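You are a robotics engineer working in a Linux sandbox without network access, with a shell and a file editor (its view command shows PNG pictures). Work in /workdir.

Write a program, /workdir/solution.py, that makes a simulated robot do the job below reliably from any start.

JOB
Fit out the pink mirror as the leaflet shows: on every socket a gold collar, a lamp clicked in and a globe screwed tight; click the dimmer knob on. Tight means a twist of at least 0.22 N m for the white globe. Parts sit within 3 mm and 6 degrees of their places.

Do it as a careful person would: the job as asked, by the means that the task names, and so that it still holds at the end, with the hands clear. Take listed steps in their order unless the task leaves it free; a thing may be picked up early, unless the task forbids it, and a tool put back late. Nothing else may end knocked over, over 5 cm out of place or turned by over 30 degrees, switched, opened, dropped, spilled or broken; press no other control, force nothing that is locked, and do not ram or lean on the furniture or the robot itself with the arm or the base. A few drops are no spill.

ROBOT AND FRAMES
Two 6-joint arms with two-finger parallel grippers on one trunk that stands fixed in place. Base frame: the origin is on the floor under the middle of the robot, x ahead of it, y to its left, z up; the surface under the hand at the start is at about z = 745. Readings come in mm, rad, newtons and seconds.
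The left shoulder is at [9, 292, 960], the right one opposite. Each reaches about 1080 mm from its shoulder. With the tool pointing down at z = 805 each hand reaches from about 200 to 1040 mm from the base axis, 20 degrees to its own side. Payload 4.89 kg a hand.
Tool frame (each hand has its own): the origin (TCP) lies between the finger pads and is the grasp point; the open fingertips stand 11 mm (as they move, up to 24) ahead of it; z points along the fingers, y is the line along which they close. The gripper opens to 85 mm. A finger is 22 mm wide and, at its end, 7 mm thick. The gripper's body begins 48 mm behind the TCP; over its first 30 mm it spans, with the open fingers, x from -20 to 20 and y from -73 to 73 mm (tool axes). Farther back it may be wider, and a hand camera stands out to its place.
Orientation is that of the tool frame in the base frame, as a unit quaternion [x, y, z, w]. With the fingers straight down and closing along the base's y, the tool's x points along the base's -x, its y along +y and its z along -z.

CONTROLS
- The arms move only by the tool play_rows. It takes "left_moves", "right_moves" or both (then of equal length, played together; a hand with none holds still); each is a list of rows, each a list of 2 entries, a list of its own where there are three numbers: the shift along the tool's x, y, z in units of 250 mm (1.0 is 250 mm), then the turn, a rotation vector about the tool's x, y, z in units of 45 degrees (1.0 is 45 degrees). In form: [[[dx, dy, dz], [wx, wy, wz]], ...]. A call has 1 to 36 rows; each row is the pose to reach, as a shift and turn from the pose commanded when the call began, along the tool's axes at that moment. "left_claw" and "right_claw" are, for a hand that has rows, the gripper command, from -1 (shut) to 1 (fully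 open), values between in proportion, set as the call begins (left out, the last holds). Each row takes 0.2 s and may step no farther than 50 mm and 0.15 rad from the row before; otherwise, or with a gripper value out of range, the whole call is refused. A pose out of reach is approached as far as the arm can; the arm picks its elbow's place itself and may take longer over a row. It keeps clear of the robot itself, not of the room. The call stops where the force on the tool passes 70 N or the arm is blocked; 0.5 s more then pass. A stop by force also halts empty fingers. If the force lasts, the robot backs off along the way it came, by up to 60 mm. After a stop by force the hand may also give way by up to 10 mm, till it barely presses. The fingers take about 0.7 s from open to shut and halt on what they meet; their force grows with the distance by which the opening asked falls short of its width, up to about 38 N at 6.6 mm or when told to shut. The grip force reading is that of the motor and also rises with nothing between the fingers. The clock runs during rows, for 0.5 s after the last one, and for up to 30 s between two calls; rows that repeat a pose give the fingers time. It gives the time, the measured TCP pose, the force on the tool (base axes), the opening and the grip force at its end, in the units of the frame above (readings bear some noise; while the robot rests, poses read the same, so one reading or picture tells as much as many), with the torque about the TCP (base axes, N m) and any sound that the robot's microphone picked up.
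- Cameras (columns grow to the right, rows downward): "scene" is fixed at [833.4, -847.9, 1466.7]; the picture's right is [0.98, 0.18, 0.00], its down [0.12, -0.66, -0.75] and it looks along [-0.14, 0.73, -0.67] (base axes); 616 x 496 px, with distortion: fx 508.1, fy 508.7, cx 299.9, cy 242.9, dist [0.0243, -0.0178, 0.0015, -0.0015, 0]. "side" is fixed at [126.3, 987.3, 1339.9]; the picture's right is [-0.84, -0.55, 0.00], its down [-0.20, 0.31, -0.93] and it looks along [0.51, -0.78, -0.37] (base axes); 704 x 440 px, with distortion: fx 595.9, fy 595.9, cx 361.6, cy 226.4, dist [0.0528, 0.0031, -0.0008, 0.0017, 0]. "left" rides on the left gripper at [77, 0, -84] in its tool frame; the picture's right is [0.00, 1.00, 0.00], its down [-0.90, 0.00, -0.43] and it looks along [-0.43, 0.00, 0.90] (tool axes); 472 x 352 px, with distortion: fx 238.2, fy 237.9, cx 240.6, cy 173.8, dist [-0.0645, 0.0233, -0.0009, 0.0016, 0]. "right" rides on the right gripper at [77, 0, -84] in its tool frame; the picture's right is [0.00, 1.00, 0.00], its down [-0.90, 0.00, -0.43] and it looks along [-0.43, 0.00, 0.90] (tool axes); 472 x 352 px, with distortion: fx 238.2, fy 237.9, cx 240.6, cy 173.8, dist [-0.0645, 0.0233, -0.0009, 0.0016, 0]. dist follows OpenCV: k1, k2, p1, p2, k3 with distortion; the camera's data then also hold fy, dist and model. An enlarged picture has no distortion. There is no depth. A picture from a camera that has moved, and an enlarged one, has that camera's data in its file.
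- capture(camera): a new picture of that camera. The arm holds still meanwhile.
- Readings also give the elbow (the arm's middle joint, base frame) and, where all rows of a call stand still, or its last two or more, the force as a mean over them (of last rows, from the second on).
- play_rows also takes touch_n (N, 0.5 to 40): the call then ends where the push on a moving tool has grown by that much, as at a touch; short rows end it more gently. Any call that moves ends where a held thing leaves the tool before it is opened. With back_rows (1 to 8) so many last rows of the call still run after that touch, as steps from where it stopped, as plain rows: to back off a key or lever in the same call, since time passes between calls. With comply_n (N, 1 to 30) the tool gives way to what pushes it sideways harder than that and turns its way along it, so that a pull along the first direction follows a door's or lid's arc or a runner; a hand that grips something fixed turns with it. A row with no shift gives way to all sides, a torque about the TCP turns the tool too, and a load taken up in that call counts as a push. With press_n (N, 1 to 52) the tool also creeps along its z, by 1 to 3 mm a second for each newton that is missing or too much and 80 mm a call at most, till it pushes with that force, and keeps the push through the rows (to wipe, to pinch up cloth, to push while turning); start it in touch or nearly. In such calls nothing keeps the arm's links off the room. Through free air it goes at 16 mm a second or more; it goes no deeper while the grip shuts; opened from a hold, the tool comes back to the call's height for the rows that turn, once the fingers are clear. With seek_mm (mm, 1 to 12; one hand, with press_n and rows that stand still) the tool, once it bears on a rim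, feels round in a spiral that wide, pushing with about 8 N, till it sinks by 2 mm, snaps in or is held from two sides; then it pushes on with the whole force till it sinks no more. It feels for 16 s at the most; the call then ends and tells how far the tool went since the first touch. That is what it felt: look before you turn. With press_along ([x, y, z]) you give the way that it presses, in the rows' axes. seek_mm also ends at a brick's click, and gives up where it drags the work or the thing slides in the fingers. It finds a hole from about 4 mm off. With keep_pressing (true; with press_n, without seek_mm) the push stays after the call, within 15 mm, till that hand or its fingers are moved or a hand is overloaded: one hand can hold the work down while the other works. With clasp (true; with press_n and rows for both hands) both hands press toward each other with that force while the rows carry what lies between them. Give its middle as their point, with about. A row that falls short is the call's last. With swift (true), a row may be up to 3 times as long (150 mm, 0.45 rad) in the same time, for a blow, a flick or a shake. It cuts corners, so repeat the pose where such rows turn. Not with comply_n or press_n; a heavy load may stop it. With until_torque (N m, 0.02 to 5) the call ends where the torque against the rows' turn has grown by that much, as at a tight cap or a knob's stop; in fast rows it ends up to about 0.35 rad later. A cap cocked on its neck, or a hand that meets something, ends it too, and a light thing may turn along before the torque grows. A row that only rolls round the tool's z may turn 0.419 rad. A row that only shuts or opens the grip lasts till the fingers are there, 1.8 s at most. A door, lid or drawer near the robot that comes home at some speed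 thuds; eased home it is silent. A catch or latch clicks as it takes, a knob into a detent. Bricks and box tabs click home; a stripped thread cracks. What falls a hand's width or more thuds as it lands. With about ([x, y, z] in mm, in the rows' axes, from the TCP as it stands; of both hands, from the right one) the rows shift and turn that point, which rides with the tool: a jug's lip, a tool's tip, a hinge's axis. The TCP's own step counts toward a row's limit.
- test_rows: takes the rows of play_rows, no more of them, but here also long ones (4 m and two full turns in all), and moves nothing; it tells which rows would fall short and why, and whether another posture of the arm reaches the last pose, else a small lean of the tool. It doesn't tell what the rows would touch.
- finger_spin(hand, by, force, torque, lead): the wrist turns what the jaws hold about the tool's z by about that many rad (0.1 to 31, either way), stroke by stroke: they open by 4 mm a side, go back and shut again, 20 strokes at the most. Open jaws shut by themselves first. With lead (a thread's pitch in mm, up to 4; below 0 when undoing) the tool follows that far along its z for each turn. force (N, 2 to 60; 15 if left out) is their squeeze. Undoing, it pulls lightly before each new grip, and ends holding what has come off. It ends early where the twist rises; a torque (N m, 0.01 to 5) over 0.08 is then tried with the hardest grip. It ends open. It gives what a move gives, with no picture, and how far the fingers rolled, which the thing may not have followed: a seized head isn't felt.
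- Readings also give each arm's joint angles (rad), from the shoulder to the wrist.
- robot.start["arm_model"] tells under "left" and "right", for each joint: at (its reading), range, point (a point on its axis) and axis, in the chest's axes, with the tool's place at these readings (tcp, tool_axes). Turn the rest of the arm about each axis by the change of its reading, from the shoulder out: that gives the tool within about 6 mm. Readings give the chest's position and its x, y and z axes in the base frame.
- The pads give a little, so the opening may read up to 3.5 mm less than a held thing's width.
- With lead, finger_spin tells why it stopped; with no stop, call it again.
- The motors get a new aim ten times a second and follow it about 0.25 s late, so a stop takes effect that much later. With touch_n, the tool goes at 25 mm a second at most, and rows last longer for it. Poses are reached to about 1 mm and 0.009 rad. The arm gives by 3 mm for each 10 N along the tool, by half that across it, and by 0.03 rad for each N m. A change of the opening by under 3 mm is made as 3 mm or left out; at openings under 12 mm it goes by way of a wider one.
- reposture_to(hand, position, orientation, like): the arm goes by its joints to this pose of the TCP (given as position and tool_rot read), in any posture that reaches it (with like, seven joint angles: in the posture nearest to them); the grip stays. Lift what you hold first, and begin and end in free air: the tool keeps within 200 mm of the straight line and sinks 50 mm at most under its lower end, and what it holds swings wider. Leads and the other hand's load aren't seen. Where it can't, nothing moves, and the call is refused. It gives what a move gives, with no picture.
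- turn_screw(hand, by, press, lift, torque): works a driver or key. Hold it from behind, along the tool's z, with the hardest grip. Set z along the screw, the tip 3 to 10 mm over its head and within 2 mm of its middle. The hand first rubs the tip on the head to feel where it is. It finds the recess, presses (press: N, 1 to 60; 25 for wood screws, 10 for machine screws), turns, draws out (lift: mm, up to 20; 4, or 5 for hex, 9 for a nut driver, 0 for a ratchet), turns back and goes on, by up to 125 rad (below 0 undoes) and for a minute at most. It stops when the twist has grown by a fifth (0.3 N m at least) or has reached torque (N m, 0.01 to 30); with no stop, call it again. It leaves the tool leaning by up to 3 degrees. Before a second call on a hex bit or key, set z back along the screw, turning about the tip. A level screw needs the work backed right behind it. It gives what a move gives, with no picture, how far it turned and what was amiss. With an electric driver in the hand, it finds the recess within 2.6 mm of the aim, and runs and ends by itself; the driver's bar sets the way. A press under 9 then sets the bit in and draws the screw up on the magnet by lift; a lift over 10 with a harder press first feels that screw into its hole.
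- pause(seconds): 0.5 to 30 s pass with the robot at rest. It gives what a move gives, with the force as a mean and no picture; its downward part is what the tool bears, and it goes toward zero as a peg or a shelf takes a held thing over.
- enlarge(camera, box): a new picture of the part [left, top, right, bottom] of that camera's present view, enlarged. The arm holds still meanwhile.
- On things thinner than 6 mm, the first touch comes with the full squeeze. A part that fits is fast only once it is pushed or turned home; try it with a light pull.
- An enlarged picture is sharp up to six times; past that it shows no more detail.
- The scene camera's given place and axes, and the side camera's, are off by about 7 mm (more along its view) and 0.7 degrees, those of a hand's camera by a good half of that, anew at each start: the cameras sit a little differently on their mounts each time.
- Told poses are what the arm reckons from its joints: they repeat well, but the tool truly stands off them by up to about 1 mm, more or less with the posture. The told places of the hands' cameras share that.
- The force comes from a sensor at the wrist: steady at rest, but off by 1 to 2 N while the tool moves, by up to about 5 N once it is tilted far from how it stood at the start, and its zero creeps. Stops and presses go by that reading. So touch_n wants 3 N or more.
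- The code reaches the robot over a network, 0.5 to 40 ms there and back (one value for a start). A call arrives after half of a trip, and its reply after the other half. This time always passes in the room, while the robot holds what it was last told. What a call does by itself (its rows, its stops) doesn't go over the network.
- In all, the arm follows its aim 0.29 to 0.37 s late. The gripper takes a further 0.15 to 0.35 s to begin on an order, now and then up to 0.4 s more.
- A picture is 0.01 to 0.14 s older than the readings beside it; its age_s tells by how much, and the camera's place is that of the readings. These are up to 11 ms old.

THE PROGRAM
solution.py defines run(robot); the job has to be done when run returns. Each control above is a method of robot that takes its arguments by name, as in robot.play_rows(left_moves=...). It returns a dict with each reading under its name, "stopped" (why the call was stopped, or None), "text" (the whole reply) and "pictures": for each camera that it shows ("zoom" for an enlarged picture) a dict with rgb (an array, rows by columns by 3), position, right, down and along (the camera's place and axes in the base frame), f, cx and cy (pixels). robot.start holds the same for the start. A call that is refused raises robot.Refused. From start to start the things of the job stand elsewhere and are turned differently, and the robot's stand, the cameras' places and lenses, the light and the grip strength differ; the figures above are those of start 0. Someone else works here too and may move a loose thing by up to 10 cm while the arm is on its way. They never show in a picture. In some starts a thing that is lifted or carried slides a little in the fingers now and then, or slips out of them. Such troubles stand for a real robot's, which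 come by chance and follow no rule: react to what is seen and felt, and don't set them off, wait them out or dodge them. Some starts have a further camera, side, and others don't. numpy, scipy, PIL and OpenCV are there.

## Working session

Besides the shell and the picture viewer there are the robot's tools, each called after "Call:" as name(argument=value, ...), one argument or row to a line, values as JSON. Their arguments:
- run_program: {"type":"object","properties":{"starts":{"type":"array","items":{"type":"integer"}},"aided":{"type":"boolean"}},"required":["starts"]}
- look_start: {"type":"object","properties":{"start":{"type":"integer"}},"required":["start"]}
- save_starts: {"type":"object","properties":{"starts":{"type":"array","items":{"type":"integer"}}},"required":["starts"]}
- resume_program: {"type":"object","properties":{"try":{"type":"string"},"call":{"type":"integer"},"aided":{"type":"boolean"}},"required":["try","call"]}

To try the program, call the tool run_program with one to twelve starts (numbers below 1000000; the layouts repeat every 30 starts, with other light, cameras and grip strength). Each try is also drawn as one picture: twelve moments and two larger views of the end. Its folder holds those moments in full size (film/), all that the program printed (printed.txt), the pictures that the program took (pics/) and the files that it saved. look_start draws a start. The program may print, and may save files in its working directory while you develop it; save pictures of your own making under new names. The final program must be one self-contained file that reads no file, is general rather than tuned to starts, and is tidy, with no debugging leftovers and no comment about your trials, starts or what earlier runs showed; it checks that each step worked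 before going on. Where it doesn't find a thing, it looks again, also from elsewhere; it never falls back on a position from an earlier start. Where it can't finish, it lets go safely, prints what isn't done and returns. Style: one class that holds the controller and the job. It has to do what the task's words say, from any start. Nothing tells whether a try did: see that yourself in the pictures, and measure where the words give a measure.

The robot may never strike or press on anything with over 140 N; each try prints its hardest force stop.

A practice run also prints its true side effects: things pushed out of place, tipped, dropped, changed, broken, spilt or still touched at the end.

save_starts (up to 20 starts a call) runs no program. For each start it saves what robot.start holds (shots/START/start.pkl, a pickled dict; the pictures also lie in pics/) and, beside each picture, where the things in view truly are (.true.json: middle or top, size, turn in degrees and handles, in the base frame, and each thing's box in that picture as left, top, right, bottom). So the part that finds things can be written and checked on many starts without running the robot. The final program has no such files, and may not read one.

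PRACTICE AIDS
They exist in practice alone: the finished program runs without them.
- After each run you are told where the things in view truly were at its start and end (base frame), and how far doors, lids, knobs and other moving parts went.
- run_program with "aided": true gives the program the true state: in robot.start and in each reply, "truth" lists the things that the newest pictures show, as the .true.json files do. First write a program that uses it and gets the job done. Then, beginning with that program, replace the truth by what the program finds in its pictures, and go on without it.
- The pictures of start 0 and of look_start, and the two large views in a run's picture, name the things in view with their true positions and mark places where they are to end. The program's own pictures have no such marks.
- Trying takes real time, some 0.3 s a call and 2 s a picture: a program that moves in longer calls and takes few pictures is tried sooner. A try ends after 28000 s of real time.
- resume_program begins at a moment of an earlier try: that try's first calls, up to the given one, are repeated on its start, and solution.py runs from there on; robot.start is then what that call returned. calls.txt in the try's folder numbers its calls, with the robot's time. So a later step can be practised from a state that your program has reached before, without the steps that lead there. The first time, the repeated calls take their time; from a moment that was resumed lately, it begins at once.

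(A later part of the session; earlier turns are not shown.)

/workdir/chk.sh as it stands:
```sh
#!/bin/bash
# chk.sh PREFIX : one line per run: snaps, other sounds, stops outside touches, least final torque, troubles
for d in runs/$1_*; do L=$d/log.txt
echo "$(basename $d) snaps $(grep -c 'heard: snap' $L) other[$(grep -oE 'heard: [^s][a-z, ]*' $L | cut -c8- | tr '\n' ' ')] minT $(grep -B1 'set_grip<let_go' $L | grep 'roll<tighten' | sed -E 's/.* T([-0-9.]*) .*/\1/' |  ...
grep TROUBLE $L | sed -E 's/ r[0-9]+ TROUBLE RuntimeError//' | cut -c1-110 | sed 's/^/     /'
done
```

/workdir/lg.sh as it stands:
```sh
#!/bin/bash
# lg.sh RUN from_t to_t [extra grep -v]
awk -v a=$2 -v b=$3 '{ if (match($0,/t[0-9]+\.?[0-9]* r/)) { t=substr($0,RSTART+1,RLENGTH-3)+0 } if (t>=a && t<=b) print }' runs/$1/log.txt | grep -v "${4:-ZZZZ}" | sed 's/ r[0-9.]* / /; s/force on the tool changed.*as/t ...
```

Call:
run_program(
  starts=[161,162,163,165,166,167,168,169,170,171,172,173],
)

```text
start 161: the program ran to its end; ended at 1336 s after 822 calls; force stops 0; side effects: none; picture: runs/041_start161/film.png
truly, at the start (base frame, mm): pink vanity mirror middle [655.0, 110.0, 779.0], turned -90.0 degrees; gold collar middle [780.0, 455.0, 758.0], turned -90.0 degrees; gold collar middle [780.0, 383.0, 758.0], turned -90.0 degrees; gold collar middle [780.0, 311.0, 758.0], turned -90.0 degrees; gold collar middle [846.0, 414.0, 755.0], turned -48.0 degrees; gold collar middle [706.0, 383.0, 758.0], turned -90.0 degrees; gold collar middle [706.0, 311.0, 758.0], turned -90.0 degrees; yellow lamp capsule middle [703.0, 511.0, 752.0], turned -44.0 degrees; white globe middle [801.0, -88.0, 775.0], turned 157.0 degrees; yellow lamp capsule middle [669.0, 504.0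, 752.0], turned 78.0 degrees; white globe middle [678.0, -178.0, 775.0], turned 82.0 degrees; yellow lamp capsule middle [836.0, 559.0, 753.0], turned 96.0 degrees; white globe middle [680.0, -359.0, 766.0], turned -17.0 degrees; yellow lamp capsule middle [625.0, 418.0, 761.0], turned 38.0 degrees; white globe middle [659.0, -79.0, 775.0], turned 106.0 degrees; yellow lamp capsule middle [481.0, 434.0, 752.0], turned 114.0 degrees
truly, at the end (base frame, mm): pink vanity mirror middle [654.0, 112.0, 779.0], turned -90.0 degrees; gold collar middle [654.0, -3.0, 788.0], turned -126.0 degrees; gold collar middle [731.0, -3.0, 788.0], turned -122.0 degrees; gold collar middle [732.0, 226.0, 788.0], turned -91.0 degrees; gold collar middle [576.0, -3.0, 788.0], turned -74.0 degrees; gold collar middle [654.0, 227.0, 788.0], turned -108.0 degrees; gold collar middle [577.0, 228.0, 788.0], turned -144.0 degrees; yellow lamp capsule middle [576.0, -3.0, 814.0], turned -91.0 degrees; white globe middle [733.0, 226.0, 820.0], turned -164.0 degrees; yellow lamp capsule middle [577.0, 227.0, 814.0], turned 90.0 degrees; white globe middle [654.0, -3.0, 820.0], turned 178.0 degrees; yellow lamp capsule middle [654.0, -3.0, 814.0], turned -92.0 degrees; white globe middle [576.0, -3.0, 820.0], turned -43.0 degrees; yellow lamp capsule middle [655.0, 227.0, 814.0], turned -88.0 degrees; white globe middle [732.0, -4.0, 820.0], turned 177.0 degrees; yellow lamp capsule middle [733.0, 226.0, 814.0], turned -91.0 degrees
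Mishap: the collar is not where it was
Mishap: the collar is no longer there
The mirror is fitted out.
sim 1336.5 real 2640 mishaps 2

start 162: the program ran to its end; ended at 1286 s after 788 calls; force stops 0; side effects: none; picture: runs/041_start162/film.png
truly, at the start (base frame, mm): pink vanity mirror middle [605.0, 10.0, 779.0], turned -90.0 degrees; gold collar middle [730.0, 355.0, 758.0], turned -90.0 degrees; gold collar middle [770.0, 289.0, 758.0], turned 52.0 degrees; gold collar middle [747.0, 214.0, 758.0], turned -91.0 degrees; gold collar middle [589.0, 400.0, 756.0], turned -172.0 degrees; gold collar middle [637.0, 278.0, 758.0], turned -97.0 degrees; gold collar middle [656.0, 211.0, 758.0], turned -90.0 degrees; yellow lamp capsule middle [618.0, 472.0, 753.0], turned 116.0 degrees; white globe middle [710.0, -190.0, 781.0], turned -90.0 degrees; yellow lamp capsule middle [661.0, 353.0, 761.0], turned 75.0 degrees; white globe middle [607.0, -253.0, 775.0], turned -15.0 degrees; yellow lamp capsule middle [588.0, 176.0, 761.0], turned 9.0 degrees; white globe middle [782.0, -411.0, 766.0], turned 37.0 degrees; yellow lamp capsule middle [425.0, 316.0, 753.0], turned -147.0 degrees; white globe middle [753.0, 21.0, 775.0], turned 83.0 degrees; yellow lamp capsule middle [485.0, 180.0, 761.0], turned -107.0 degrees
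truly, at the end (base frame, mm): pink vanity mirror middle [605.0, 12.0, 779.0], turned -90.0 degrees; gold collar middle [526.0, -103.0, 788.0], turned -138.0 degrees; gold collar middle [605.0, 127.0, 788.0], turned 39.0 degrees; gold collar middle [605.0, -103.0, 788.0], turned -119.0 degrees; gold collar middle [527.0, 127.0, 788.0], turned -114.0 degrees; gold collar middle [682.0, -103.0, 788.0], turned -121.0 degrees; gold collar middle [683.0, 127.0, 788.0], turned -94.0 degrees; yellow lamp capsule middle [605.0, -103.0, 814.0], turned -90.0 degrees; white globe middle [683.0, -104.0, 820.0], turned -21.0 degrees; yellow lamp capsule middle [527.0, -103.0, 814.0], turned 91.0 degrees; white globe middle [605.0, 127.0, 820.0], turned 108.0 degrees; yellow lamp capsule middle [683.0, -104.0, 814.0], turned -91.0 degrees; white globe middle [527.0, -103.0, 820.0], turned -164.0 degrees; yellow lamp capsule middle [605.0, 127.0, 814.0], turned 90.0 degrees; white globe middle [683.0, 126.0, 820.0], turned 106.0 degrees; yellow lamp capsule middle [683.0, 126.0, 814.0], turned -90.0 degrees
The mirror is fitted out.
sim 1286.3 real 2637 mishaps 0

start 163: the program ran to its end; ended at 1343 s after 835 calls; force stops 0; side effects: none; picture: runs/041_start163/film.png
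truly, at the start (base frame, mm): pink vanity mirror middle [605.0, 60.0, 779.0], turned -90.0 degrees; gold collar middle [716.0, 448.0, 756.0], turned 67.0 degrees; gold collar middle [751.0, 358.0, 758.0], turned -175.0 degrees; gold collar middle [756.0, 166.0, 758.0], turned 166.0 degrees; gold collar middle [586.0, 371.0, 758.0], turned -179.0 degrees; gold collar middle [656.0, 333.0, 758.0], turned -90.0 degrees; gold collar middle [654.0, 276.0, 758.0], turned -99.0 degrees; yellow lamp capsule middle [795.0, 310.0, 758.0], turned -21.0 degrees; white globe middle [720.0, -130.0, 775.0], turned -138.0 degrees; yellow lamp capsule middle [613.0, 425.0, 761.0], turned 77.0 degrees; white globe middle [783.0, -232.0, 775.0], turned 180.0 degrees; yellow lamp capsule middle [575.0, 232.0, 761.0], turned -99.0 degrees; white globe middle [804.0, -325.0, 767.0], turned 79.0 degrees; yellow lamp capsule middle [494.0, 339.0, 761.0], turned -29.0 degrees; white globe middle [627.0, -123.0, 775.0], turned 89.0 degrees; yellow lamp capsule middle [440.0, 449.0, 752.0], turned -3.0 degrees
truly, at the end (base frame, mm): pink vanity mirror middle [604.0, 59.0, 779.0], turned -90.0 degrees; gold collar middle [526.0, -55.0, 788.0], turned -35.0 degrees; gold collar middle [604.0, -56.0, 788.0], turned 144.0 degrees; gold collar middle [682.0, -55.0, 788.0], turned 144.0 degrees; gold collar middle [526.0, 174.0, 788.0], turned -132.0 degrees; gold collar middle [605.0, 175.0, 788.0], turned -99.0 degrees; gold collar middle [682.0, 174.0, 788.0], turned -101.0 degrees; yellow lamp capsule middle [605.0, -56.0, 814.0], turned 89.0 degrees; white globe middle [683.0, -56.0, 820.0], turned -124.0 degrees; yellow lamp capsule middle [683.0, -56.0, 814.0], turned 89.0 degrees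; white globe middle [527.0, -56.0, 820.0], turned -133.0 degrees; yellow lamp capsule middle [682.0, 174.0, 814.0], turned 91.0 degrees; white globe middle [604.0, 174.0, 820.0], turned -113.0 degrees; yellow lamp capsule middle [526.0, 174.0, 814.0], turned 91.0 degrees; white globe middle [526.0, 174.0, 820.0], turned 149.0 degrees; yellow lamp capsule middle [604.0, 174.0, 814.0], turned 90.0 degrees
Mishap: the globe lies badly in the right hand
The mirror is fitted out.
sim 1343.0 real 2900 mishaps 1

start 165: the program ran to its end; ended at 1304 s after 788 calls; force stops 0; side effects: none; picture: runs/041_start165/film.png
truly, at the start (base frame, mm): pink vanity mirror middle [610.0, 43.0, 779.0], turned -168.0 degrees; gold collar middle [741.0, 442.0, 758.0], turned 119.0 degrees; gold collar middle [730.0, 333.0, 758.0], turned -90.0 degrees; gold collar middle [734.0, 279.0, 758.0], turned -1.0 degrees; gold collar middle [656.0, 405.0, 758.0], turned -90.0 degrees; gold collar middle [656.0, 333.0, 758.0], turned -90.0 degrees; gold collar middle [656.0, 261.0, 758.0], turned -90.0 degrees; yellow lamp capsule middle [604.0, 371.0, 761.0], turned 147.0 degrees; white globe middle [710.0, -140.0, 781.0], turned -90.0 degrees; yellow lamp capsule middle [575.0, 333.0, 774.0], turned -90.0 degrees; white globe middle [729.0, -303.0, 775.0], turned 123.0 degrees; yellow lamp capsule middle [608.0, 287.0, 761.0], turned 140.0 degrees; white globe middle [647.0, -255.0, 775.0], turned 5.0 degrees; yellow lamp capsule middle [524.0, 281.0, 761.0], turned 36.0 degrees; white globe middle [625.0, -140.0, 781.0], turned -90.0 degrees; yellow lamp capsule middle [556.0, 414.0, 761.0], turned 151.0 degrees
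truly, at the end (base frame, mm): pink vanity mirror middle [609.0, 44.0, 779.0], turned -168.0 degrees; gold collar middle [480.0, 97.0, 788.0], turned 154.0 degrees; gold collar middle [496.0, 20.0, 788.0], turned -133.0 degrees; gold collar middle [513.0, -56.0, 788.0], turned -2.0 degrees; gold collar middle [705.0, 144.0, 788.0], turned -113.0 degrees; gold collar middle [721.0, 67.0, 788.0], turned -103.0 degrees; gold collar middle [737.0, -8.0, 788.0], turned -107.0 degrees; yellow lamp capsule middle [722.0, 67.0, 814.0], turned -170.0 degrees; white globe middle [722.0, 67.0, 820.0], turned -10.0 degrees; yellow lamp capsule middle [738.0, -9.0, 814.0], turned -168.0 degrees; white globe middle [513.0, -56.0, 820.0], turned -165.0 degrees; yellow lamp capsule middle [706.0, 144.0, 814.0], turned -168.0 degrees; white globe middle [706.0, 144.0, 820.0], turned 104.0 degrees; yellow lamp capsule middle [497.0, 20.0, 814.0], turned -168.0 degrees; white globe middle [738.0, -9.0, 820.0], turned -14.0 degrees; yellow lamp capsule middle [481.0, 96.0, 814.0], turned -167.0 degrees
The mirror is fitted out.
sim 1303.6 real 2857 mishaps 0

start 166: the program ran to its end; ended at 1934 s after 1051 calls; force stops 0; side effects: none; picture: runs/041_start166/film.png
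truly, at the start (base frame, mm): pink vanity mirror middle [705.0, 10.0, 779.0], turned -90.0 degrees; gold collar middle [845.0, 344.0, 758.0], turned 175.0 degrees; gold collar middle [830.0, 283.0, 758.0], turned -90.0 degrees; gold collar middle [830.0, 211.0, 758.0], turned -90.0 degrees; gold collar middle [756.0, 355.0, 758.0], turned -90.0 degrees; gold collar middle [731.0, 285.0, 758.0], turned -123.0 degrees; gold collar middle [742.0, 197.0, 758.0], turned 131.0 degrees; yellow lamp capsule middle [838.0, 401.0, 752.0], turned 101.0 degrees; white globe middle [810.0, -190.0, 781.0], turned -90.0 degrees; yellow lamp capsule middle [907.0, 238.0, 753.0], turned -155.0 degrees; white globe middle [718.0, -352.0, 775.0], turned -140.0 degrees; yellow lamp capsule middle [675.0, 211.0, 774.0], turned -90.0 degrees; white globe middle [900.0, -247.0, 770.0], turned -104.0 degrees; yellow lamp capsule middle [533.0, 224.0, 753.0], turned 105.0 degrees; white globe middle [725.0, -190.0, 781.0], turned -90.0 degrees; yellow lamp capsule middle [531.0, 265.0, 752.0], turned 163.0 degrees
truly, at the end (base frame, mm): pink vanity mirror middle [703.0, 10.0, 779.0], turned -90.0 degrees; gold collar middle [704.0, 126.0, 788.0], turned 148.0 degrees; gold collar middle [624.0, -104.0, 788.0], turned -89.0 degrees; gold collar middle [781.0, -104.0, 788.0], turned -111.0 degrees; gold collar middle [627.0, 126.0, 788.0], turned -44.0 degrees; gold collar middle [782.0, 125.0, 788.0], turned -102.0 degrees; gold collar middle [703.0, -104.0, 788.0], turned 165.0 degrees; yellow lamp capsule middle [625.0, -104.0, 814.0], turned -90.0 degrees; white globe middle [782.0, 125.0, 820.0], turned -64.0 degrees; yellow lamp capsule middle [626.0, 126.0, 814.0], turned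 -90.0 degrees; white globe middle [626.0, 126.0, 820.0], turned -175.0 degrees; yellow lamp capsule middle [781.0, -105.0, 815.0], turned -86.0 degrees; white globe middle [704.0, 125.0, 820.0], turned 74.0 degrees; yellow lamp capsule middle [782.0, 125.0, 814.0], turned 90.0 degrees; white globe middle [781.0, -105.0, 820.0], turned -45.0 degrees; yellow lamp capsule middle [703.0, -105.0, 814.0], turned 91.0 degrees
Mishap: the collar is not where it was
Mishap: the fingers met something beside the lamp
Mishap: the fingers met something beside the lamp
Mishap: the fingers met something beside the lamp
Mishap: the fingers met something beside the lamp
Mishap: the fingers met something beside the lamp
Mishap: the fingers met something beside the lamp
Mishap: the fingers met something beside the lamp
The mirror is fitted out.
sim 1933.6 real 3180 mishaps 8

start 167: the program ran to its end; ended at 1270 s after 796 calls; force stops 0; side effects: none; picture: runs/041_start167/film.png
truly, at the start (base frame, mm): pink vanity mirror middle [655.0, 10.0, 779.0], turned -90.0 degrees; gold collar middle [834.0, 375.0, 758.0], turned 47.0 degrees; gold collar middle [780.0, 283.0, 758.0], turned -90.0 degrees; gold collar middle [797.0, 216.0, 758.0], turned 60.0 degrees; gold collar middle [757.0, 362.0, 758.0], turned -115.0 degrees; gold collar middle [710.0, 272.0, 758.0], turned -90.0 degrees; gold collar middle [706.0, 211.0, 758.0], turned -90.0 degrees; yellow lamp capsule middle [711.0, 404.0, 752.0], turned 90.0 degrees; white globe middle [760.0, -190.0, 781.0], turned -90.0 degrees; yellow lamp capsule middle [663.0, 246.0, 761.0], turned -71.0 degrees; white globe middle [791.0, -416.0, 766.0], turned -64.0 degrees; yellow lamp capsule middle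 [647.0, 329.0, 761.0], turned 178.0 degrees; white globe middle [750.0, -442.0, 766.0], turned 173.0 degrees; yellow lamp capsule middle [498.0, 324.0, 752.0], turned -159.0 degrees; white globe middle [692.0, -175.0, 775.0], turned 20.0 degrees; yellow lamp capsule middle [478.0, 263.0, 752.0], turned 108.0 degrees
truly, at the end (base frame, mm): pink vanity mirror middle [654.0, 9.0, 779.0], turned -90.0 degrees; gold collar middle [577.0, 124.0, 788.0], turned 17.0 degrees; gold collar middle [655.0, 124.0, 788.0], turned -101.0 degrees; gold collar middle [732.0, 125.0, 788.0], turned 51.0 degrees; gold collar middle [576.0, -105.0, 788.0], turned -160.0 degrees; gold collar middle [653.0, -106.0, 788.0], turned -116.0 degrees; gold collar middle [732.0, -106.0, 788.0], turned -110.0 degrees; yellow lamp capsule middle [576.0, -106.0, 814.0], turned -91.0 degrees; white globe middle [732.0, -106.0, 820.0], turned -17.0 degrees; yellow lamp capsule middle [654.0, -106.0, 814.0], turned 90.0 degrees; white globe middle [654.0, -106.0, 820.0], turned -13.0 degrees; yellow lamp capsule middle [733.0, 124.0, 814.0], turned 92.0 degrees; white globe middle [576.0, -106.0, 820.0], turned -162.0 degrees; yellow lamp capsule middle [577.0, 124.0, 814.0], turned -88.0 degrees; white globe middle [733.0, 124.0, 820.0], turned 105.0 degrees; yellow lamp capsule middle [732.0, -106.0, 814.0], turned -90.0 degrees
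The mirror is fitted out.
sim 1269.8 real 2804 mishaps 0

start 168: the program ran to its end; ended at 1234 s after 771 calls; force stops 0; side effects: none; picture: runs/041_start168/film.png
truly, at the start (base frame, mm): pink vanity mirror middle [605.0, 60.0, 779.0], turned -90.0 degrees; gold collar middle [799.0, 418.0, 755.0], turned 77.0 degrees; gold collar middle [669.0, 431.0, 758.0], turned 89.0 degrees; gold collar middle [730.0, 261.0, 758.0], turned -90.0 degrees; gold collar middle [729.0, 453.0, 755.0], turned -77.0 degrees; gold collar middle [694.0, 342.0, 758.0], turned 117.0 degrees; gold collar middle [656.0, 261.0, 758.0], turned -90.0 degrees; yellow lamp capsule middle [639.0, 383.0, 761.0], turned 141.0 degrees; white globe middle [710.0, -140.0, 781.0], turned -90.0 degrees; yellow lamp capsule middle [604.0, 321.0, 761.0], turned -166.0 degrees; white globe middle [714.0, -298.0, 775.0], turned 46.0 degrees; yellow lamp capsule middle [594.0, 360.0, 761.0], turned 41.0 degrees; white globe middle [727.0, -385.0, 766.0], turned -158.0 degrees; yellow lamp capsule middle [437.0, 287.0, 752.0], turned 102.0 degrees; white globe middle [616.0, -147.0, 775.0], turned 11.0 degrees; yellow lamp capsule middle [552.0, 313.0, 761.0], turned 36.0 degrees
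truly, at the end (base frame, mm): pink vanity mirror middle [604.0, 59.0, 779.0], turned -90.0 degrees; gold collar middle [524.0, -56.0, 788.0], turned 60.0 degrees; gold collar middle [603.0, -56.0, 788.0], turned 61.0 degrees; gold collar middle [604.0, 174.0, 788.0], turned -85.0 degrees; gold collar middle [525.0, 174.0, 788.0], turned -164.0 degrees; gold collar middle [681.0, -56.0, 788.0], turned 108.0 degrees; gold collar middle [681.0, 173.0, 788.0], turned -97.0 degrees; yellow lamp capsule middle [603.0, -56.0, 814.0], turned 90.0 degrees; white globe middle [682.0, 173.0, 820.0], turned 25.0 degrees; yellow lamp capsule middle [681.0, -57.0, 814.0], turned -93.0 degrees; white globe middle [603.0, -56.0, 820.0], turned -129.0 degrees; yellow lamp capsule middle [525.0, -56.0, 814.0], turned -90.0 degrees; white globe middle [525.0, -56.0, 820.0], turned -135.0 degrees; yellow lamp capsule middle [604.0, 174.0, 814.0], turned 90.0 degrees; white globe middle [604.0, 174.0, 820.0], turned 133.0 degrees; yellow lamp capsule middle [526.0, 174.0, 814.0], turned -91.0 degrees
Mishap: the collar is not where it was
The mirror is fitted out.
sim 1234.0 real 2638 mishaps 1

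start 169: the program ran to its end; ended at 1437 s after 879 calls; force stops 0; side effects: none; picture: runs/041_start169/film.png
truly, at the start (base frame, mm): pink vanity mirror middle [705.0, 60.0, 779.0], turned -90.0 degrees; gold collar middle [893.0, 439.0, 755.0], turned 158.0 degrees; gold collar middle [827.0, 363.0, 758.0], turned 136.0 degrees; gold collar middle [830.0, 261.0, 758.0], turned -90.0 degrees; gold collar middle [764.0, 437.0, 758.0], turned -131.0 degrees; gold collar middle [721.0, 358.0, 758.0], turned -67.0 degrees; gold collar middle [730.0, 273.0, 758.0], turned 72.0 degrees; yellow lamp capsule middle [817.0, 461.0, 752.0], turned 44.0 degrees; white globe middle [844.0, -150.0, 775.0], turned 4.0 degrees; yellow lamp capsule middle [685.0, 453.0, 754.0], turned 26.0 degrees; white globe middle [729.0, -255.0, 775.0], turned -80.0 degrees; yellow lamp capsule middle [940.0, 345.0, 753.0], turned -27.0 degrees; white globe middle [788.0, -295.0, 775.0], turned 179.0 degrees; yellow lamp capsule middle [665.0, 308.0, 761.0], turned -10.0 degrees; white globe middle [725.0, -140.0, 781.0], turned -90.0 degrees; yellow lamp capsule middle [544.0, 349.0, 752.0], turned -180.0 degrees
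truly, at the end (base frame, mm): pink vanity mirror middle [707.0, 58.0, 779.0], turned -90.0 degrees; gold collar middle [629.0, -56.0, 788.0], turned 58.0 degrees; gold collar middle [629.0, 173.0, 788.0], turned 163.0 degrees; gold collar middle [784.0, -57.0, 788.0], turned -108.0 degrees; gold collar middle [785.0, 174.0, 788.0], turned -150.0 degrees; gold collar middle [707.0, 173.0, 788.0], turned -60.0 degrees; gold collar middle [706.0, -56.0, 788.0], turned 79.0 degrees; yellow lamp capsule middle [707.0, 173.0, 814.0], turned 90.0 degrees; white globe middle [785.0, -57.0, 820.0], turned -121.0 degrees; yellow lamp capsule middle [629.0, 173.0, 814.0], turned 91.0 degrees; white globe middle [629.0, -57.0, 820.0], turned -131.0 degrees; yellow lamp capsule middle [785.0, -57.0, 814.0], turned -94.0 degrees; white globe middle [629.0, 173.0, 820.0], turned -113.0 degrees; yellow lamp capsule middle [785.0, 173.0, 814.0], turned -89.0 degrees; white globe middle [785.0, 173.0, 820.0], turned 35.0 degrees; yellow lamp capsule middle [707.0, -57.0, 814.0], turned 89.0 degrees
Mishap: the collar is not where it was
Mishap: the collar is no longer there
Mishap: the lamp is no longer there
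The mirror is fitted out.
sim 1437.4 real 2838 mishaps 4

start 170: the program ran to its end; ended at 1240 s after 771 calls; force stops 0; side effects: none; picture: runs/041_start170/film.png
truly, at the start (base frame, mm): pink vanity mirror middle [655.0, -90.0, 779.0], turned -90.0 degrees; gold collar middle [783.0, 301.0, 755.0], turned -175.0 degrees; gold collar middle [780.0, 183.0, 758.0], turned -90.0 degrees; gold collar middle [806.0, -43.0, 758.0], turned 76.0 degrees; gold collar middle [660.0, 287.0, 758.0], turned -179.0 degrees; gold collar middle [706.0, 183.0, 758.0], turned -90.0 degrees; gold collar middle [706.0, 111.0, 758.0], turned -90.0 degrees; yellow lamp capsule middle [832.0, 240.0, 761.0], turned -40.0 degrees; white globe middle [805.0, -306.0, 775.0], turned 97.0 degrees; yellow lamp capsule middle [734.0, 270.0, 761.0], turned 38.0 degrees; white globe middle [760.0, -366.0, 781.0], turned -90.0 degrees; yellow lamp capsule middle [634.0, 149.0, 761.0], turned -172.0 degrees; white globe middle [811.0, -516.0, 766.0], turned -30.0 degrees; yellow lamp capsule middle [503.0, 35.0, 752.0], turned 158.0 degrees; white globe middle [675.0, -290.0, 781.0], turned -90.0 degrees; yellow lamp capsule middle [527.0, 289.0, 761.0], turned 26.0 degrees
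truly, at the end (base frame, mm): pink vanity mirror middle [654.0, -91.0, 779.0], turned -90.0 degrees; gold collar middle [577.0, 26.0, 788.0], turned -169.0 degrees; gold collar middle [655.0, 25.0, 788.0], turned -81.0 degrees; gold collar middle [653.0, -206.0, 788.0], turned 87.0 degrees; gold collar middle [575.0, -205.0, 788.0], turned 174.0 degrees; gold collar middle [731.0, -207.0, 788.0], turned -89.0 degrees; gold collar middle [733.0, 23.0, 788.0], turned -80.0 degrees; yellow lamp capsule middle [653.0, -206.0, 814.0], turned 90.0 degrees; white globe middle [655.0, 24.0, 820.0], turned 180.0 degrees; yellow lamp capsule middle [731.0, -206.0, 814.0], turned 92.0 degrees; white globe middle [733.0, 24.0, 820.0], turned -23.0 degrees; yellow lamp capsule middle [655.0, 24.0, 814.0], turned 92.0 degrees; white globe middle [577.0, 25.0, 820.0], turned 176.0 degrees; yellow lamp capsule middle [575.0, -205.0, 814.0], turned 91.0 degrees; white globe middle [731.0, -206.0, 820.0], turned -53.0 degrees; yellow lamp capsule middle [733.0, 24.0, 814.0], turned 90.0 degrees
Mishap: the collar is not where it was
Mishap: the collar is no longer there
The mirror is fitted out.
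sim 1240.3 real 2571 mishaps 2

start 171: the program ran to its end; ended at 1410 s after 863 calls; force stops 0; side effects: none; picture: runs/041_start171/film.png
truly, at the start (base frame, mm): pink vanity mirror middle [605.0, 60.0, 779.0], turned -90.0 degrees; gold collar middle [792.0, 385.0, 756.0], turned 175.0 degrees; gold collar middle [730.0, 333.0, 758.0], turned -90.0 degrees; gold collar middle [730.0, 261.0, 758.0], turned -90.0 degrees; gold collar middle [705.0, 422.0, 758.0], turned -142.0 degrees; gold collar middle [625.0, 413.0, 758.0], turned -122.0 degrees; gold collar middle [672.0, 286.0, 758.0], turned 0.0 degrees; yellow lamp capsule middle [686.0, 364.0, 761.0], turned 164.0 degrees; white globe middle [735.0, -130.0, 775.0], turned -169.0 degrees; yellow lamp capsule middle [595.0, 361.0, 761.0], turned 163.0 degrees; white globe middle [713.0, -388.0, 766.0], turned 70.0 degrees; yellow lamp capsule middle [601.0, 308.0, 761.0], turned -173.0 degrees; white globe middle [703.0, -308.0, 775.0], turned 59.0 degrees; yellow lamp capsule middle [557.0, 356.0, 761.0], turned 150.0 degrees; white globe middle [625.0, -140.0, 781.0], turned -90.0 degrees; yellow lamp capsule middle [444.0, 160.0, 752.0], turned -103.0 degrees
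truly, at the end (base frame, mm): pink vanity mirror middle [605.0, 60.0, 779.0], turned -90.0 degrees; gold collar middle [527.0, -54.0, 788.0], turned 130.0 degrees; gold collar middle [605.0, -55.0, 788.0], turned -131.0 degrees; gold collar middle [683.0, 175.0, 788.0], turned -97.0 degrees; gold collar middle [528.0, 176.0, 788.0], turned 175.0 degrees; gold collar middle [605.0, 176.0, 788.0], turned -147.0 degrees; gold collar middle [682.0, -55.0, 788.0], turned -22.0 degrees; yellow lamp capsule middle [683.0, -55.0, 814.0], turned 90.0 degrees; white globe middle [683.0, -55.0, 820.0], turned -155.0 degrees; yellow lamp capsule middle [605.0, 175.0, 814.0], turned -89.0 degrees; white globe middle [605.0, -55.0, 820.0], turned -159.0 degrees; yellow lamp capsule middle [605.0, -55.0, 814.0], turned 90.0 degrees; white globe middle [605.0, 175.0, 820.0], turned -141.0 degrees; yellow lamp capsule middle [527.0, 175.0, 814.0], turned 89.0 degrees; white globe middle [683.0, 175.0, 820.0], turned -2.0 degrees; yellow lamp capsule middle [683.0, 175.0, 814.0], turned 90.0 degrees
The mirror is fitted out.
sim 1409.9 real 2808 mishaps 0

start 172: the program ran to its end; ended at 1416 s after 854 calls; force stops 0; side effects: none; picture: runs/041_start172/film.png
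truly, at the start (base frame, mm): pink vanity mirror middle [705.0, -40.0, 779.0], turned -90.0 degrees; gold collar middle [896.0, 253.0, 755.0], turned -174.0 degrees; gold collar middle [847.0, 328.0, 758.0], turned -74.0 degrees; gold collar middle [841.0, 177.0, 758.0], turned 112.0 degrees; gold collar middle [776.0, 307.0, 758.0], turned -178.0 degrees; gold collar middle [756.0, 233.0, 758.0], turned -90.0 degrees; gold collar middle [727.0, 170.0, 758.0], turned 138.0 degrees; yellow lamp capsule middle [703.0, 299.0, 761.0], turned 178.0 degrees; white globe middle [822.0, -226.0, 775.0], turned 19.0 degrees; yellow lamp capsule middle [675.0, 233.0, 774.0], turned -90.0 degrees; white globe middle [808.0, -410.0, 775.0], turned -11.0 degrees; yellow lamp capsule middle [705.0, 247.0, 761.0], turned 70.0 degrees; white globe middle [738.0, -469.0, 766.0], turned 25.0 degrees; yellow lamp capsule middle [550.0, 287.0, 752.0], turned -167.0 degrees; white globe middle [722.0, -226.0, 775.0], turned -170.0 degrees; yellow lamp capsule middle [619.0, 183.0, 761.0], turned 72.0 degrees
truly, at the end (base frame, mm): pink vanity mirror middle [706.0, -41.0, 779.0], turned -90.0 degrees; gold collar middle [629.0, 74.0, 788.0], turned 173.0 degrees; gold collar middle [627.0, -155.0, 788.0], turned -91.0 degrees; gold collar middle [706.0, 75.0, 788.0], turned 98.0 degrees; gold collar middle [706.0, -155.0, 788.0], turned 155.0 degrees; gold collar middle [785.0, 75.0, 788.0], turned -101.0 degrees; gold collar middle [784.0, -157.0, 788.0], turned 113.0 degrees; yellow lamp capsule middle [628.0, -155.0, 814.0], turned 90.0 degrees; white globe middle [706.0, -156.0, 820.0], turned -126.0 degrees; yellow lamp capsule middle [784.0, -156.0, 814.0], turned -90.0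 degrees; white globe middle [628.0, 75.0, 820.0], turned -121.0 degrees; yellow lamp capsule middle [706.0, -156.0, 814.0], turned 90.0 degrees; white globe middle [628.0, -155.0, 820.0], turned -134.0 degrees; yellow lamp capsule middle [628.0, 75.0, 814.0], turned 91.0 degrees; white globe middle [784.0, 74.0, 820.0], turned -133.0 degrees; yellow lamp capsule middle [706.0, 74.0, 814.0], turned 90.0 degrees
Mishap: the left hand was stopped: stopped in row 1 (left hand): the held thing left the tool; the commanded pose is now the measured one
The mirror is fitted out.
sim 1416.4 real 2797 mishaps 1

start 173: the program ran to its end; ended at 1284 s after 795 calls; force stops 0; side effects: none; picture: runs/041_start173/film.png
truly, at the start (base frame, mm): pink vanity mirror middle [705.0, 60.0, 779.0], turned -90.0 degrees; gold collar middle [830.0, 447.0, 756.0], turned 88.0 degrees; gold collar middle [827.0, 363.0, 758.0], turned -44.0 degrees; gold collar middle [855.0, 230.0, 758.0], turned -91.0 degrees; gold collar middle [749.0, 435.0, 758.0], turned -71.0 degrees; gold collar middle [896.0, 336.0, 755.0], turned -77.0 degrees; gold collar middle [858.0, 27.0, 758.0], turned 10.0 degrees; yellow lamp capsule middle [686.0, 458.0, 752.0], turned 51.0 degrees; white globe middle [810.0, -140.0, 781.0], turned -90.0 degrees; yellow lamp capsule middle [755.0, 381.0, 761.0], turned 51.0 degrees; white globe middle [931.0, -250.0, 767.0], turned 59.0 degrees; yellow lamp capsule middle [691.0, 311.0, 761.0], turned -44.0 degrees; white globe middle [790.0, -206.0, 775.0], turned 125.0 degrees; yellow lamp capsule middle [566.0, 416.0, 761.0], turned -114.0 degrees; white globe middle [725.0, -140.0, 781.0], turned -90.0 degrees; yellow lamp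 capsule middle [547.0, 220.0, 752.0], turned -175.0 degrees
truly, at the end (base frame, mm): pink vanity mirror middle [708.0, 61.0, 779.0], turned -90.0 degrees; gold collar middle [707.0, 176.0, 788.0], turned 22.0 degrees; gold collar middle [786.0, -53.0, 788.0], turned -49.0 degrees; gold collar middle [786.0, 176.0, 788.0], turned -94.0 degrees; gold collar middle [707.0, -53.0, 788.0], turned -123.0 degrees; gold collar middle [629.0, 175.0, 788.0], turned -98.0 degrees; gold collar middle [630.0, -54.0, 788.0], turned -54.0 degrees; yellow lamp capsule middle [707.0, 176.0, 814.0], turned 91.0 degrees; white globe middle [786.0, -54.0, 820.0], turned -19.0 degrees; yellow lamp capsule middle [786.0, -54.0, 814.0], turned 92.0 degrees; white globe middle [629.0, 176.0, 820.0], turned -8.0 degrees; yellow lamp capsule middle [629.0, 176.0, 814.0], turned -89.0 degrees; white globe middle [630.0, -54.0, 820.0], turned -157.0 degrees; yellow lamp capsule middle [708.0, -54.0, 814.0], turned 91.0 degrees; white globe middle [785.0, 176.0, 820.0], turned 1.0 degrees; yellow lamp capsule middle [785.0, 176.0, 814.0], turned 88.0 degrees
Mishap: the collar is not where it was
Mishap: the collar is no longer there
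Mishap: the fingers met something beside the collar
The mirror is fitted out.
sim 1283.6 real 2841 mishaps 3
```

```bash
cd /workdir; ./chk.sh 041; grep -n "^@" runs/041_start166/log.txt | grep -v "held\|middle\|DONE" | sed -n '22,75p' | cut -c1-150
```

```text
041_start161 snaps 7 other[] minT 0.38 of 6 seeks 2 reinstalls 0 nudges 0 slid 0 maxcost 4.0
     @t191 the collar is not where it was
     @t222 the collar is no longer there
041_start162 snaps 7 other[] minT 0.36 of 6 seeks 3 reinstalls 0 nudges 0 slid 0 maxcost 2.5
041_start163 snaps 7 other[] minT 0.36 of 6 seeks 6 reinstalls 0 nudges 1 slid 0 maxcost 13.0
     @t680 the globe lies badly in the right hand
041_start165 snaps 7 other[] minT 0.39 of 6 seeks 4 reinstalls 0 nudges 0 slid 0 maxcost 2.9
041_start166 snaps 6 other[] minT 0.38 of 6 seeks 5 reinstalls 0 nudges 0 slid 0 maxcost 60.9
     @t130 the collar is not where it was
     @t634 the fingers met something beside the lamp
     @t653 the fingers met something beside the lamp
     @t671 the fingers met something beside the lamp
     @t790 the fingers met something beside the lamp
     @t906 the fingers met something beside the lamp
     @t1015 the fingers met something beside the lamp
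     @t1136 the fingers met something beside the lamp
041_start167 snaps 7 other[] minT 0.36 of 6 seeks 3 reinstalls 0 nudges 1 slid 0 maxcost 9.5
041_start168 snaps 7 other[] minT 0.37 of 6 seeks 5 reinstalls 0 nudges 0 slid 0 maxcost 17.5
     @t140 the collar is not where it was
041_start169 snaps 7 other[] minT 0.36 of 6 seeks 5 reinstalls 1 nudges 1 slid 0 maxcost 7.7
     @t148 the collar is not where it was
     @t220 the collar is no longer there
     @t422 the lamp is no longer there
041_start170 snaps 7 other[] minT 0.39 of 6 seeks 5 reinstalls 0 nudges 1 slid 1 maxcost 15.3
     @t111 the collar is not where it was
     @t246 the collar is no longer there
041_start171 snaps 7 other[] minT 0.36 of 6 seeks 6 reinstalls 0 nudges 1 slid 0 maxcost 44.9
041_start172 snaps 7 other[] minT 0.36 of 6 seeks 3 reinstalls 0 nudges 1 slid 0 maxcost 5.9
     @t215 the left hand was stopped: stopped in row 1 (left hand): the held thing left the tool; the commanded pos
041_start173 snaps 7 other[] minT 0.36 of 6 seeks 1 reinstalls 0 nudges 1 slid 0 maxcost 14.2
     @t134 the collar is not where it was
     @t225 the collar is no longer there
     @t269 the fingers met something beside the collar
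189:@t235 r460 pick collar [776.3 334.8 759.6] tilt 0 left fit cost -0.2 lean 0 open 54 place 4
196:@t245 r476 install left 4 ck 244.9
210:@t254 r498 fit_one lamp vacant [0, 1, 2, 3, 4, 5] known 6 ck 253.9
215:@t259 r508 pick lamp [674.7 212.2 783.6] tilt 0 right fit cost -0.3 lean 0 open 26 place 1
231:@t285 r552 install right 1 ck 285.2
250:@t319 r659 fit_one lamp vacant [0, 2, 3, 4, 5] known 5 ck 318.9
255:@t327 r672 pick lamp [540.4 226.1 751.6] tilt 93 left pass cost 11.4 lean 12 open 21 place 0
277:@t363 r734 install right 0 ck 362.9
293:@t387 r803 fit_one lamp vacant [2, 3, 4, 5] known 4 ck 386.9
299:@t400 r821 pick lamp [526.1 259.  751.6] tilt 93 left pass cost 12.0 lean 12 open 21 place 3
317:@t427 r874 install right 3 ck 427.4
334:@t446 r922 fit_one lamp vacant [2, 4, 5] known 3 ck 445.7
340:@t457 r940 pick lamp [658.9 376.2 760.6] tilt 93 left shift cost 2.7 lean 0 open 48 place None
352:@t476 r974 fit_one lamp vacant [2, 4, 5] known 3 ck 476.4
358:@t490 r995 pick lamp [509.7 309.9 751.6] tilt 93 right pass cost -0.2 lean 0 open 28 place 2
376:@t516 r1042 install left 2 ck 515.8
393:@t536 r1092 fit_one lamp vacant [4, 5] known 2 ck 535.6
398:@t542 r1104 pick lamp [829.  402.2 751.6] tilt 93 left shift cost 4.0 lean 0 open 48 place None
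410:@t565 r1139 fit_one lamp vacant [4, 5] known 2 ck 564.6
416:@t578 r1157 pick lamp [508.6 310.1 751.6] tilt 93 right pass cost -0.2 lean 0 open 28 place 5
433:@t601 r1202 install left 5 ck 601.0
449:@t619 r1256 fit_one lamp vacant [4] known 1 ck 619.2
454:@t627 r1271 nudge left lamp [907.5 247.8 751.6]
455:@t627 r1271 nudged False [0. 0. 0.]
456:@t627 r1271 pick lamp [907.5 247.8 751.6] tilt 93 left pass cost 60.9 lean 12 open 21 place 4
460:@t634 r1279 TROUBLE RuntimeError the fingers met something beside the lamp
462:@t635 r1281 fit_one lamp vacant [4] known 1 ck 634.6
467:@t644 r1297 nudge left lamp [907.4 248.  751.6]
468:@t644 r1297 nudged False [0. 0. 0.]
469:@t644 r1297 pick lamp [907.4 248.  751.6] tilt 93 left pass cost 60.9 lean 12 open 21 place 4
473:@t653 r1308 TROUBLE RuntimeError the fingers met something beside the lamp
475:@t654 r1309 fit_one lamp vacant [4] known 1 ck 653.8
480:@t663 r1328 nudge left lamp [907.5 248.1 751.6]
481:@t663 r1328 nudged False [0. 0. 0.]
482:@t663 r1328 pick lamp [907.5 248.1 751.6] tilt 93 left pass cost 60.9 lean 12 open 21 place 4
486:@t671 r1339 TROUBLE RuntimeError the fingers met something beside the lamp
488:@t672 r1341 fit_one lamp vacant [4] known 1 ck 671.9
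531:@t784 r1494 nudge left lamp [907.4 247.8 751.6]
532:@t784 r1494 nudged False [0. 0. 0.]
533:@t784 r1494 pick lamp [907.4 247.8 751.6] tilt 93 left pass cost 60.9 lean 12 open 21 place 4
537:@t790 r1504 TROUBLE RuntimeError the fingers met something beside the lamp
539:@t792 r1506 fit_one lamp vacant [4] known 1 ck 791.6
582:@t897 r1651 nudge left lamp [907.4 248.  751.6]
583:@t897 r1651 nudged False [0. 0. 0.]
584:@t897 r1651 pick lamp [907.4 248.  751.6] tilt 93 left pass cost 60.9 lean 12 open 21 place 4
588:@t906 r1661 TROUBLE RuntimeError the fingers met something beside the lamp
590:@t907 r1663 fit_one lamp vacant [4] known 1 ck 906.7
633:@t1007 r1804 nudge left lamp [907.5 247.8 751.6]
634:@t1007 r1804 nudged False [0. 0. 0.]
635:@t1007 r1804 pick lamp [907.5 247.8 751.6] tilt 93 left pass cost 60.9 lean 12 open 21 place 4
639:@t1015 r1814 TROUBLE RuntimeError the fingers met something beside the lamp
641:@t1016 r1816 fit_one lamp vacant [4] known 1 ck 1015.8
684:@t1128 r1969 nudge left lamp [907.5 247.9 751.6]
685:@t1128 r1969 nudged False [0. 0. 0.]
```

```bash
cd /workdir && W=200 ./lg.sh 041_start166 619 636; echo ...; W=260 ./lg.sh 041_start166 1136 1400 | grep -v "park<\|look_down\|STOCK" | head -70; grep -n "heard\|install \|DONE" runs/041_start166/log.txt | cut -c1-170 | sed -n 13,34p
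```

```text
 #388 t619.2 back_off<let_go l n2 p[627.4 -100.5 887.0] F[-0.3 0.2 -0.2] T0.01 w32.5/0 q0.32 
@t619 DONE
@t619 fit_one lamp vacant [4] known 1 ck 619.2
 #389 t622.8 travel<look_down l n14 claw=1.0 p[931.9 216.1 905.7] F[-0.4 0.3 0.1] T0.02 w85.0/0 q0.37 
 #391 t625.2 travel<look_down l n8 claw=1.0 p[919.3 298.4 905.7] F[-0.4 0.1 0.2] T0.02 w85.0/0 q0.28 
 #393 t627.3 travel<look_down l n7 claw=1.0 p[865.6 235.1 905.5] F[0.0 0.6 0.2] T0.03 w85.0/0 q0.36 
 STOCK87 l[908 248 752] 93 q0.57
@t627 nudge left lamp [907.5 247.8 751.6]
@t627 nudged False [0. 0. 0.]
@t627 pick lamp [907.5 247.8 751.6] tilt 93 left pass cost 60.9 lean 12 open 21 place 4
 #395 t632.4 travel<pick l n15 claw=-0.51 p[907.5 234.5 821.0] F[-0.6 0.1 0.8] T0.04 w21.7/0 q1.52 
 FIT88 pick lamp q0.69 d[ 0. -0.4 0. ] tilt0.5
 #397 t633.5 feel<pick l n10 touch_n=5 p[907.3 234.5 818.7] F[-1.4 -0.3 1.5] T0.03 w21.3/0 q1.52 row 3 (left) touch w 
@t634 TROUBLE RuntimeError the fingers met something beside the lamp
 #398 t634.6 back_off<free_hands l n2 p[908.9 243.4 862.6] F[-0.6 -0.3 0.6] T0.03 w21.7/0 q1.51 
@t635 fit_one lamp vacant [4] known 1 ck 634.6
...
@t1136 TROUBLE RuntimeError the fingers met something beside the lamp
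 #610 t1137.0 back_off<free_hands l n2 p[903.7 244.4 824.9] F[-0.3 -0.5 0.7] T0.02 w21.7/0 q1.52 
@t1137 fit_one lamp vacant [4] known 1 ck 1137.0
@t1240 nudge left lamp [908.1 248.2 751.6]
@t1240 nudged False [0. 0. 0.]
@t1240 pick lamp [908.1 248.2 751.6] tilt 93 left pass cost 49.3 lean 0 open 21 place 4
 #655 t1246.5 travel<pick l n23 claw=-0.51 p[908.2 230.0 821.1] F[0.6 -0.2 0.4] T0.03 w21.7/0 q1.76 
 FIT167 pick lamp q0.67 d[ 0.6 -1.2 0. ] tilt0.6
 #657 t1249.2 feel<pick l n10 touch_n=5 p[907.1 229.1 773.7] F[0.4 -0.2 0.3] T0.05 w21.7/0 q1.76 
 #658 t1250.7 set_grip<close_on l n1 claw=-1.0 p[907.2 229.2 773.8] F[0.8 0.8 0.2] T0.05 w15.0/28 q1.76 
 #659 t1251.6 pick<pick l n1 p[907.3 229.1 817.9] F[0.1 -0.4 0.0] T0.01 w15.0/28 q1.76 
@t1252 held left [ 0.2 0. 21.3] axis [-56.4 -9.9 3. ] blade 10
 #660 t1257.0 travel<hand_over l n24 p[560.9 34.2 910.5] F[-1.9 -0.6 1.5] T0.18 w14.7/28 q-0.90 
 #661 t1258.3 travel<hand_over l n3 p[530.2 16.1 904.0] F[-2.5 -0.8 2.1] T0.27 w14.7/28 q-1.12 
 #662 t1262.6 hand_over r n18 claw=-0.29 p[528.7 -67.4 951.6] F[-0.2 -2.5 -1.6] T-0.04 w29.7/0 q0.13 
 FIT168 gauge lamp q0.62 d[-0.6 1.8 -2.3] tilt11.7
 #665 t1266.2 settle<hand_over r n4 touch_n=8 p[537.0 -25.5 913.5] F[0.1 -2.4 -0.8] T-0.06 w29.7/0 q0.03 
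 #666 t1267.5 set_grip<close_on r n1 claw=-1.0 p[537.1 -25.4 913.8] F[0.3 -1.1 -0.3] T-0.11 w13.3/28 q0.04 
 #667 t1269.0 set_grip<hand_over l n1 claw=-0.18 p[529.9 15.3 903.3] F[-2.3 -1.0 2.0] T0.24 w34.6/0 q-1.12 
 #668 t1270.9 hand_over l n3 claw=1.0 p[529.8 37.2 924.2] F[-2.6 -1.3 1.9] T0.28 w85.0/0 q-1.18 
 FIT169 gauge lamp q0.60 d[-0.4 -1.1 0.1] tilt1.0
 FIT170 find_blade BLADED_LAMP q0.55 d[-0.1 0.1 0. ] tilt0.6
@t1271 held right [-0. -0.5 38. ] axis [ 0.5 -1. -57.3] blade -101
@t1271 install right 4 ck 1270.9
 #672 t1277.3 travel<hover r n8 p[643.9 120.6 908.7] F[-0.6 -1.7 -0.8] T0.01 w13.3/28 q0.77 
 FIT171 hover SOCKET q0.63 d[ 1.4 -0.7 0. ] tilt0.0
 FIT172 gauge lamp q0.52 d[-0.4 0.3 -0. ] tilt0.2
@t1277 held right [ 0.4 -0.3 38. ] axis [ 0.4 -0.8 -57.3] blade -101
 #675 t1279.1 settle<line_up r n5 p[627.3 124.8 852.2] F[-0.6 -1.5 0.1] T0.02 w13.3/28 q0.79 
@t1279 middle [626.7 124.6 803.6] off [ 0.7 -0.4 0. ]
 short 10.6
 #676 t1280.7 feel<lower r n7 touch_n=5 p[627.6 125.0 847.3] F[0.0 -1.1 -1.0] T0.01 w13.3/28 q0.79 row 5 (right) touch 
 short 5.7
 #677 t1289.7 press<click_in r n12 press_n=30 seek_mm=4 p[628.6 123.9 840.5] F[-3.5 -0.2 0.5] T-0.01 w13.3/28 q0.77 row 12 (right hand): it sank and bears again or is held from tw ['the right tool went since the first touch: [0.7 -1.4 -1.4]' 'heard: snap']
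 #678 t1290.6 press<click_in r n1 p[628.6 123.9 840.5] F[-3.3 -0.3 0.6] T0.02 w13.3/28 q0.77 
 #679 t1292.1 set_grip<let_go r n1 claw=-0.25 p[629.1 123.8 840.7] F[-1.4 -1.5 -0.1] T0.0 w32.5/0 q0.77 
 #680 t1293.1 back_off<let_go r n2 p[630.1 122.6 886.3] F[-0.3 -1.0 -0.8] T0.0 w32.5/0 q0.76 
@t1293 DONE
@t1293 fit_one globe vacant [0 1 2 3 4 5] known 6 ck 1293.1
@t1305 pick globe [ 725.4 -188.7 783.8] tilt 0 left fit cost -0.3 lean 0 open 57 place 1
 #686 t1308.3 travel<pick l n8 claw=0.34 p[725.7 -188.6 841.7] F[0.4 -0.1 0.3] T0.05 w57.0/0 q-0.20 
 FIT174 pick globe q0.93 d[-0. -0.2 0. ] tilt0.0
 #688 t1311.0 feel<pick l n10 touch_n=5 p[725.5 -188.4 793.4] F[0.0 -0.2 0.5] T0.06 w57.0/0 q-0.20 
 #689 t1313.1 set_grip<close_on l n1 claw=-1.0 p[725.5 -188.4 793.4] F[0.2 -0.2 0.5] T0.08 w44.1/28 q-0.20 
 #690 t1314.0 pick<pick l n1 p[724.7 -189.3 837.7] F[0.6 0.3 -0.2] T0.03 w44.1/28 q-0.20 
@t1314 held left [-0.2 -0. 40.1] axis [ 0. 0. -57.3] blade 135
 #691 t1317.3 travel<show l n13 p[530.3 28.9 917.6] F[-2.4 -1.0 1.7] T0.25 w44.1/27 q0.74 
 #692 t1322.0 show r n20 claw=1.0 p[529.3 -38.1 927.7] F[-0.1 -1.8 -1.4] T-0.02 w85.0/0 q-1.34 
 FIT175 gauge globe q0.69 d[ 1.1 -0.9 0.7] tilt21.1
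@t1322 held left [-1.4 -0.3 39.3] axis [ 1.7 2.5 -57.2] blade 135
@t1322 install left 1 ck 1322.0
 #696 t1329.1 travel<hover l n9 p[797.0 -96.2 910.6] F[0.6 0.2 0.2] T0.04 w44.1/27 q0.63 
 FIT176 hover LAMP_ON_SOCKET q0.55 d[-1.3 -0.7 0. ] tilt0.0
 FIT177 gauge globe q0.76 d[-0.7 0.7 -1.7] tilt2.4
@t1329 held left [-0.7 0.4 41. ] axis [ 0.2 0.6 -57.3] blade 135
 #699 t1330.7 settle<line_up l n4 p[782.7 -105.9 877.6] F[0.2 -0.3 0.1] T0.04 w44.1/27 q0.65 
 #700 t1331.8 settle<line_up l n2 p[782.1 -104.9 876.3] F[0.6 -0.2 0.1] T0.04 w44.1/27 q0.66 
@t1332 middle [ 782.8 -104.3 803.6] off [-0.7 -0.4 0. ]
 short 42.4
 #701 t1334.4 feel<lower l n10 touch_n=5 p[782.3 -105.4 838.6] F[0.1 -0.1 1.1] T0.04 w44.1/27 q0.66 row 10 (left) touch 
 short 4.7
 #702 t1335.7 set_grip<regrip l n1 claw=0.32 p[782.2 -105.4 838.6] F[0.3 -0.3 0.4] T0.05 w56.3/0 q0.66 
 #703 t1336.6 regrip<screw_tight l n1 p[783.2 -103.5 835.2] F[0.5 -0.2 0.7] T0.05 w56.3/0 q0.65 
 #704 t1338.4 roll<wind_back l n6 p[783.1 -103.4 835.2] F[-0.1 0.2 0.3] T0.04 w56.3/0 q2.85 
 #705 t1340.6 set_grip<regrip l n1 claw=-0.09 p[782.4 -103.9 835.7] F[-4.0 -0.2 0.5] T0.05 w44.1/16 q2.85 
 #706 t1342.6 roll<screw_tight l n7 until_torque=0.2 p[784.4 -105.4 834.7] F[5.7 -6.3 0.2] T0.06 w44.1/16 q-0.00 
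 #707 t1344.7 roll<screw_tight l n7 until_torque=0.2 p[782.0 -104.6 833.8] F[-1.7 -3.0 0.4] T0.07 w44.1/16 q-2.85 
 #708 t1346.0 set_grip<regrip l n1 claw=0.32 p[782.6 -103.8 833.8] F[0.2 0.3 0.1] T0.05 w56.0/0 q-2.85 
 #709 t1346.8 regrip<screw_tight l n1 p[783.4 -104.0 834.9] F[0.5 0.1 0.0] T0.03 w56.0/0 q-2.85 
 #710 t1348.9 roll<wind_back l n7 p[783.2 -104.0 835.7] F[0.2 0.0 -0.2] T0.04 w56.0/0 q0.00 
231:@t285 r552 install right 1 ck 285.2
249:@t319 r659 DONE
277:@t363 r734 install right 0 ck 362.9
288:  #252 t381.9 r33.6 press<click_in r n12 press_n=30 seek_mm=4 p[780.5, 126.0, 840.7] F[-1.8, 0.1, 0.6] T0.02 w13.6/28 q-1.22 row 12 (right hand): it sank and bears ag
292:@t387 r803 DONE
317:@t427 r874 install right 3 ck 427.4
329:  #286 t442.1 r12.4 press<click_in r n12 press_n=25 p[705.6, -104.9, 841.4] F[-4.5, -3.5, 24.2] T0.0 w13.3/28 q0.42  ['heard: snap']
333:@t446 r922 DONE
376:@t516 r1042 install left 2 ck 515.8
388:  #337 t532.4 r20.9 press<click_in l n12 press_n=30 seek_mm=4 p[704.6, 126.5, 837.5] F[0.5, -1.0, 2.0] T0.02 w13.3/29 q0.00 row 12 (left hand): it sank and bears agai
392:@t536 r1092 DONE
433:@t601 r1202 install left 5 ck 601.0
444:  #385 t616.0 r21.7 press<click_in l n12 press_n=30 seek_mm=4 p[626.7, -102.9, 841.8] F[-1.1, -1.2, 1.5] T0.03 w13.3/28 q0.32 row 12 (left hand): it sank and bears ag
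448:@t619 r1256 DONE
755:@t1271 r2176 install right 4 ck 1270.9
766:  #677 t1289.7 r30.1 press<click_in r n12 press_n=30 seek_mm=4 p[628.6, 123.9, 840.5] F[-3.5, -0.2, 0.5] T-0.01 w13.3/28 q0.77 row 12 (right hand): it sank and bears 
770:@t1293 r2237 DONE
787:@t1322 r2281 install left 1 ck 1322.0
830:@t1384 r2432 DONE
847:@t1411 r2481 install right 0 ck 1410.9
891:@t1474 r2631 DONE
931:@t1545 r2702 install left 3 ck 1544.8
```

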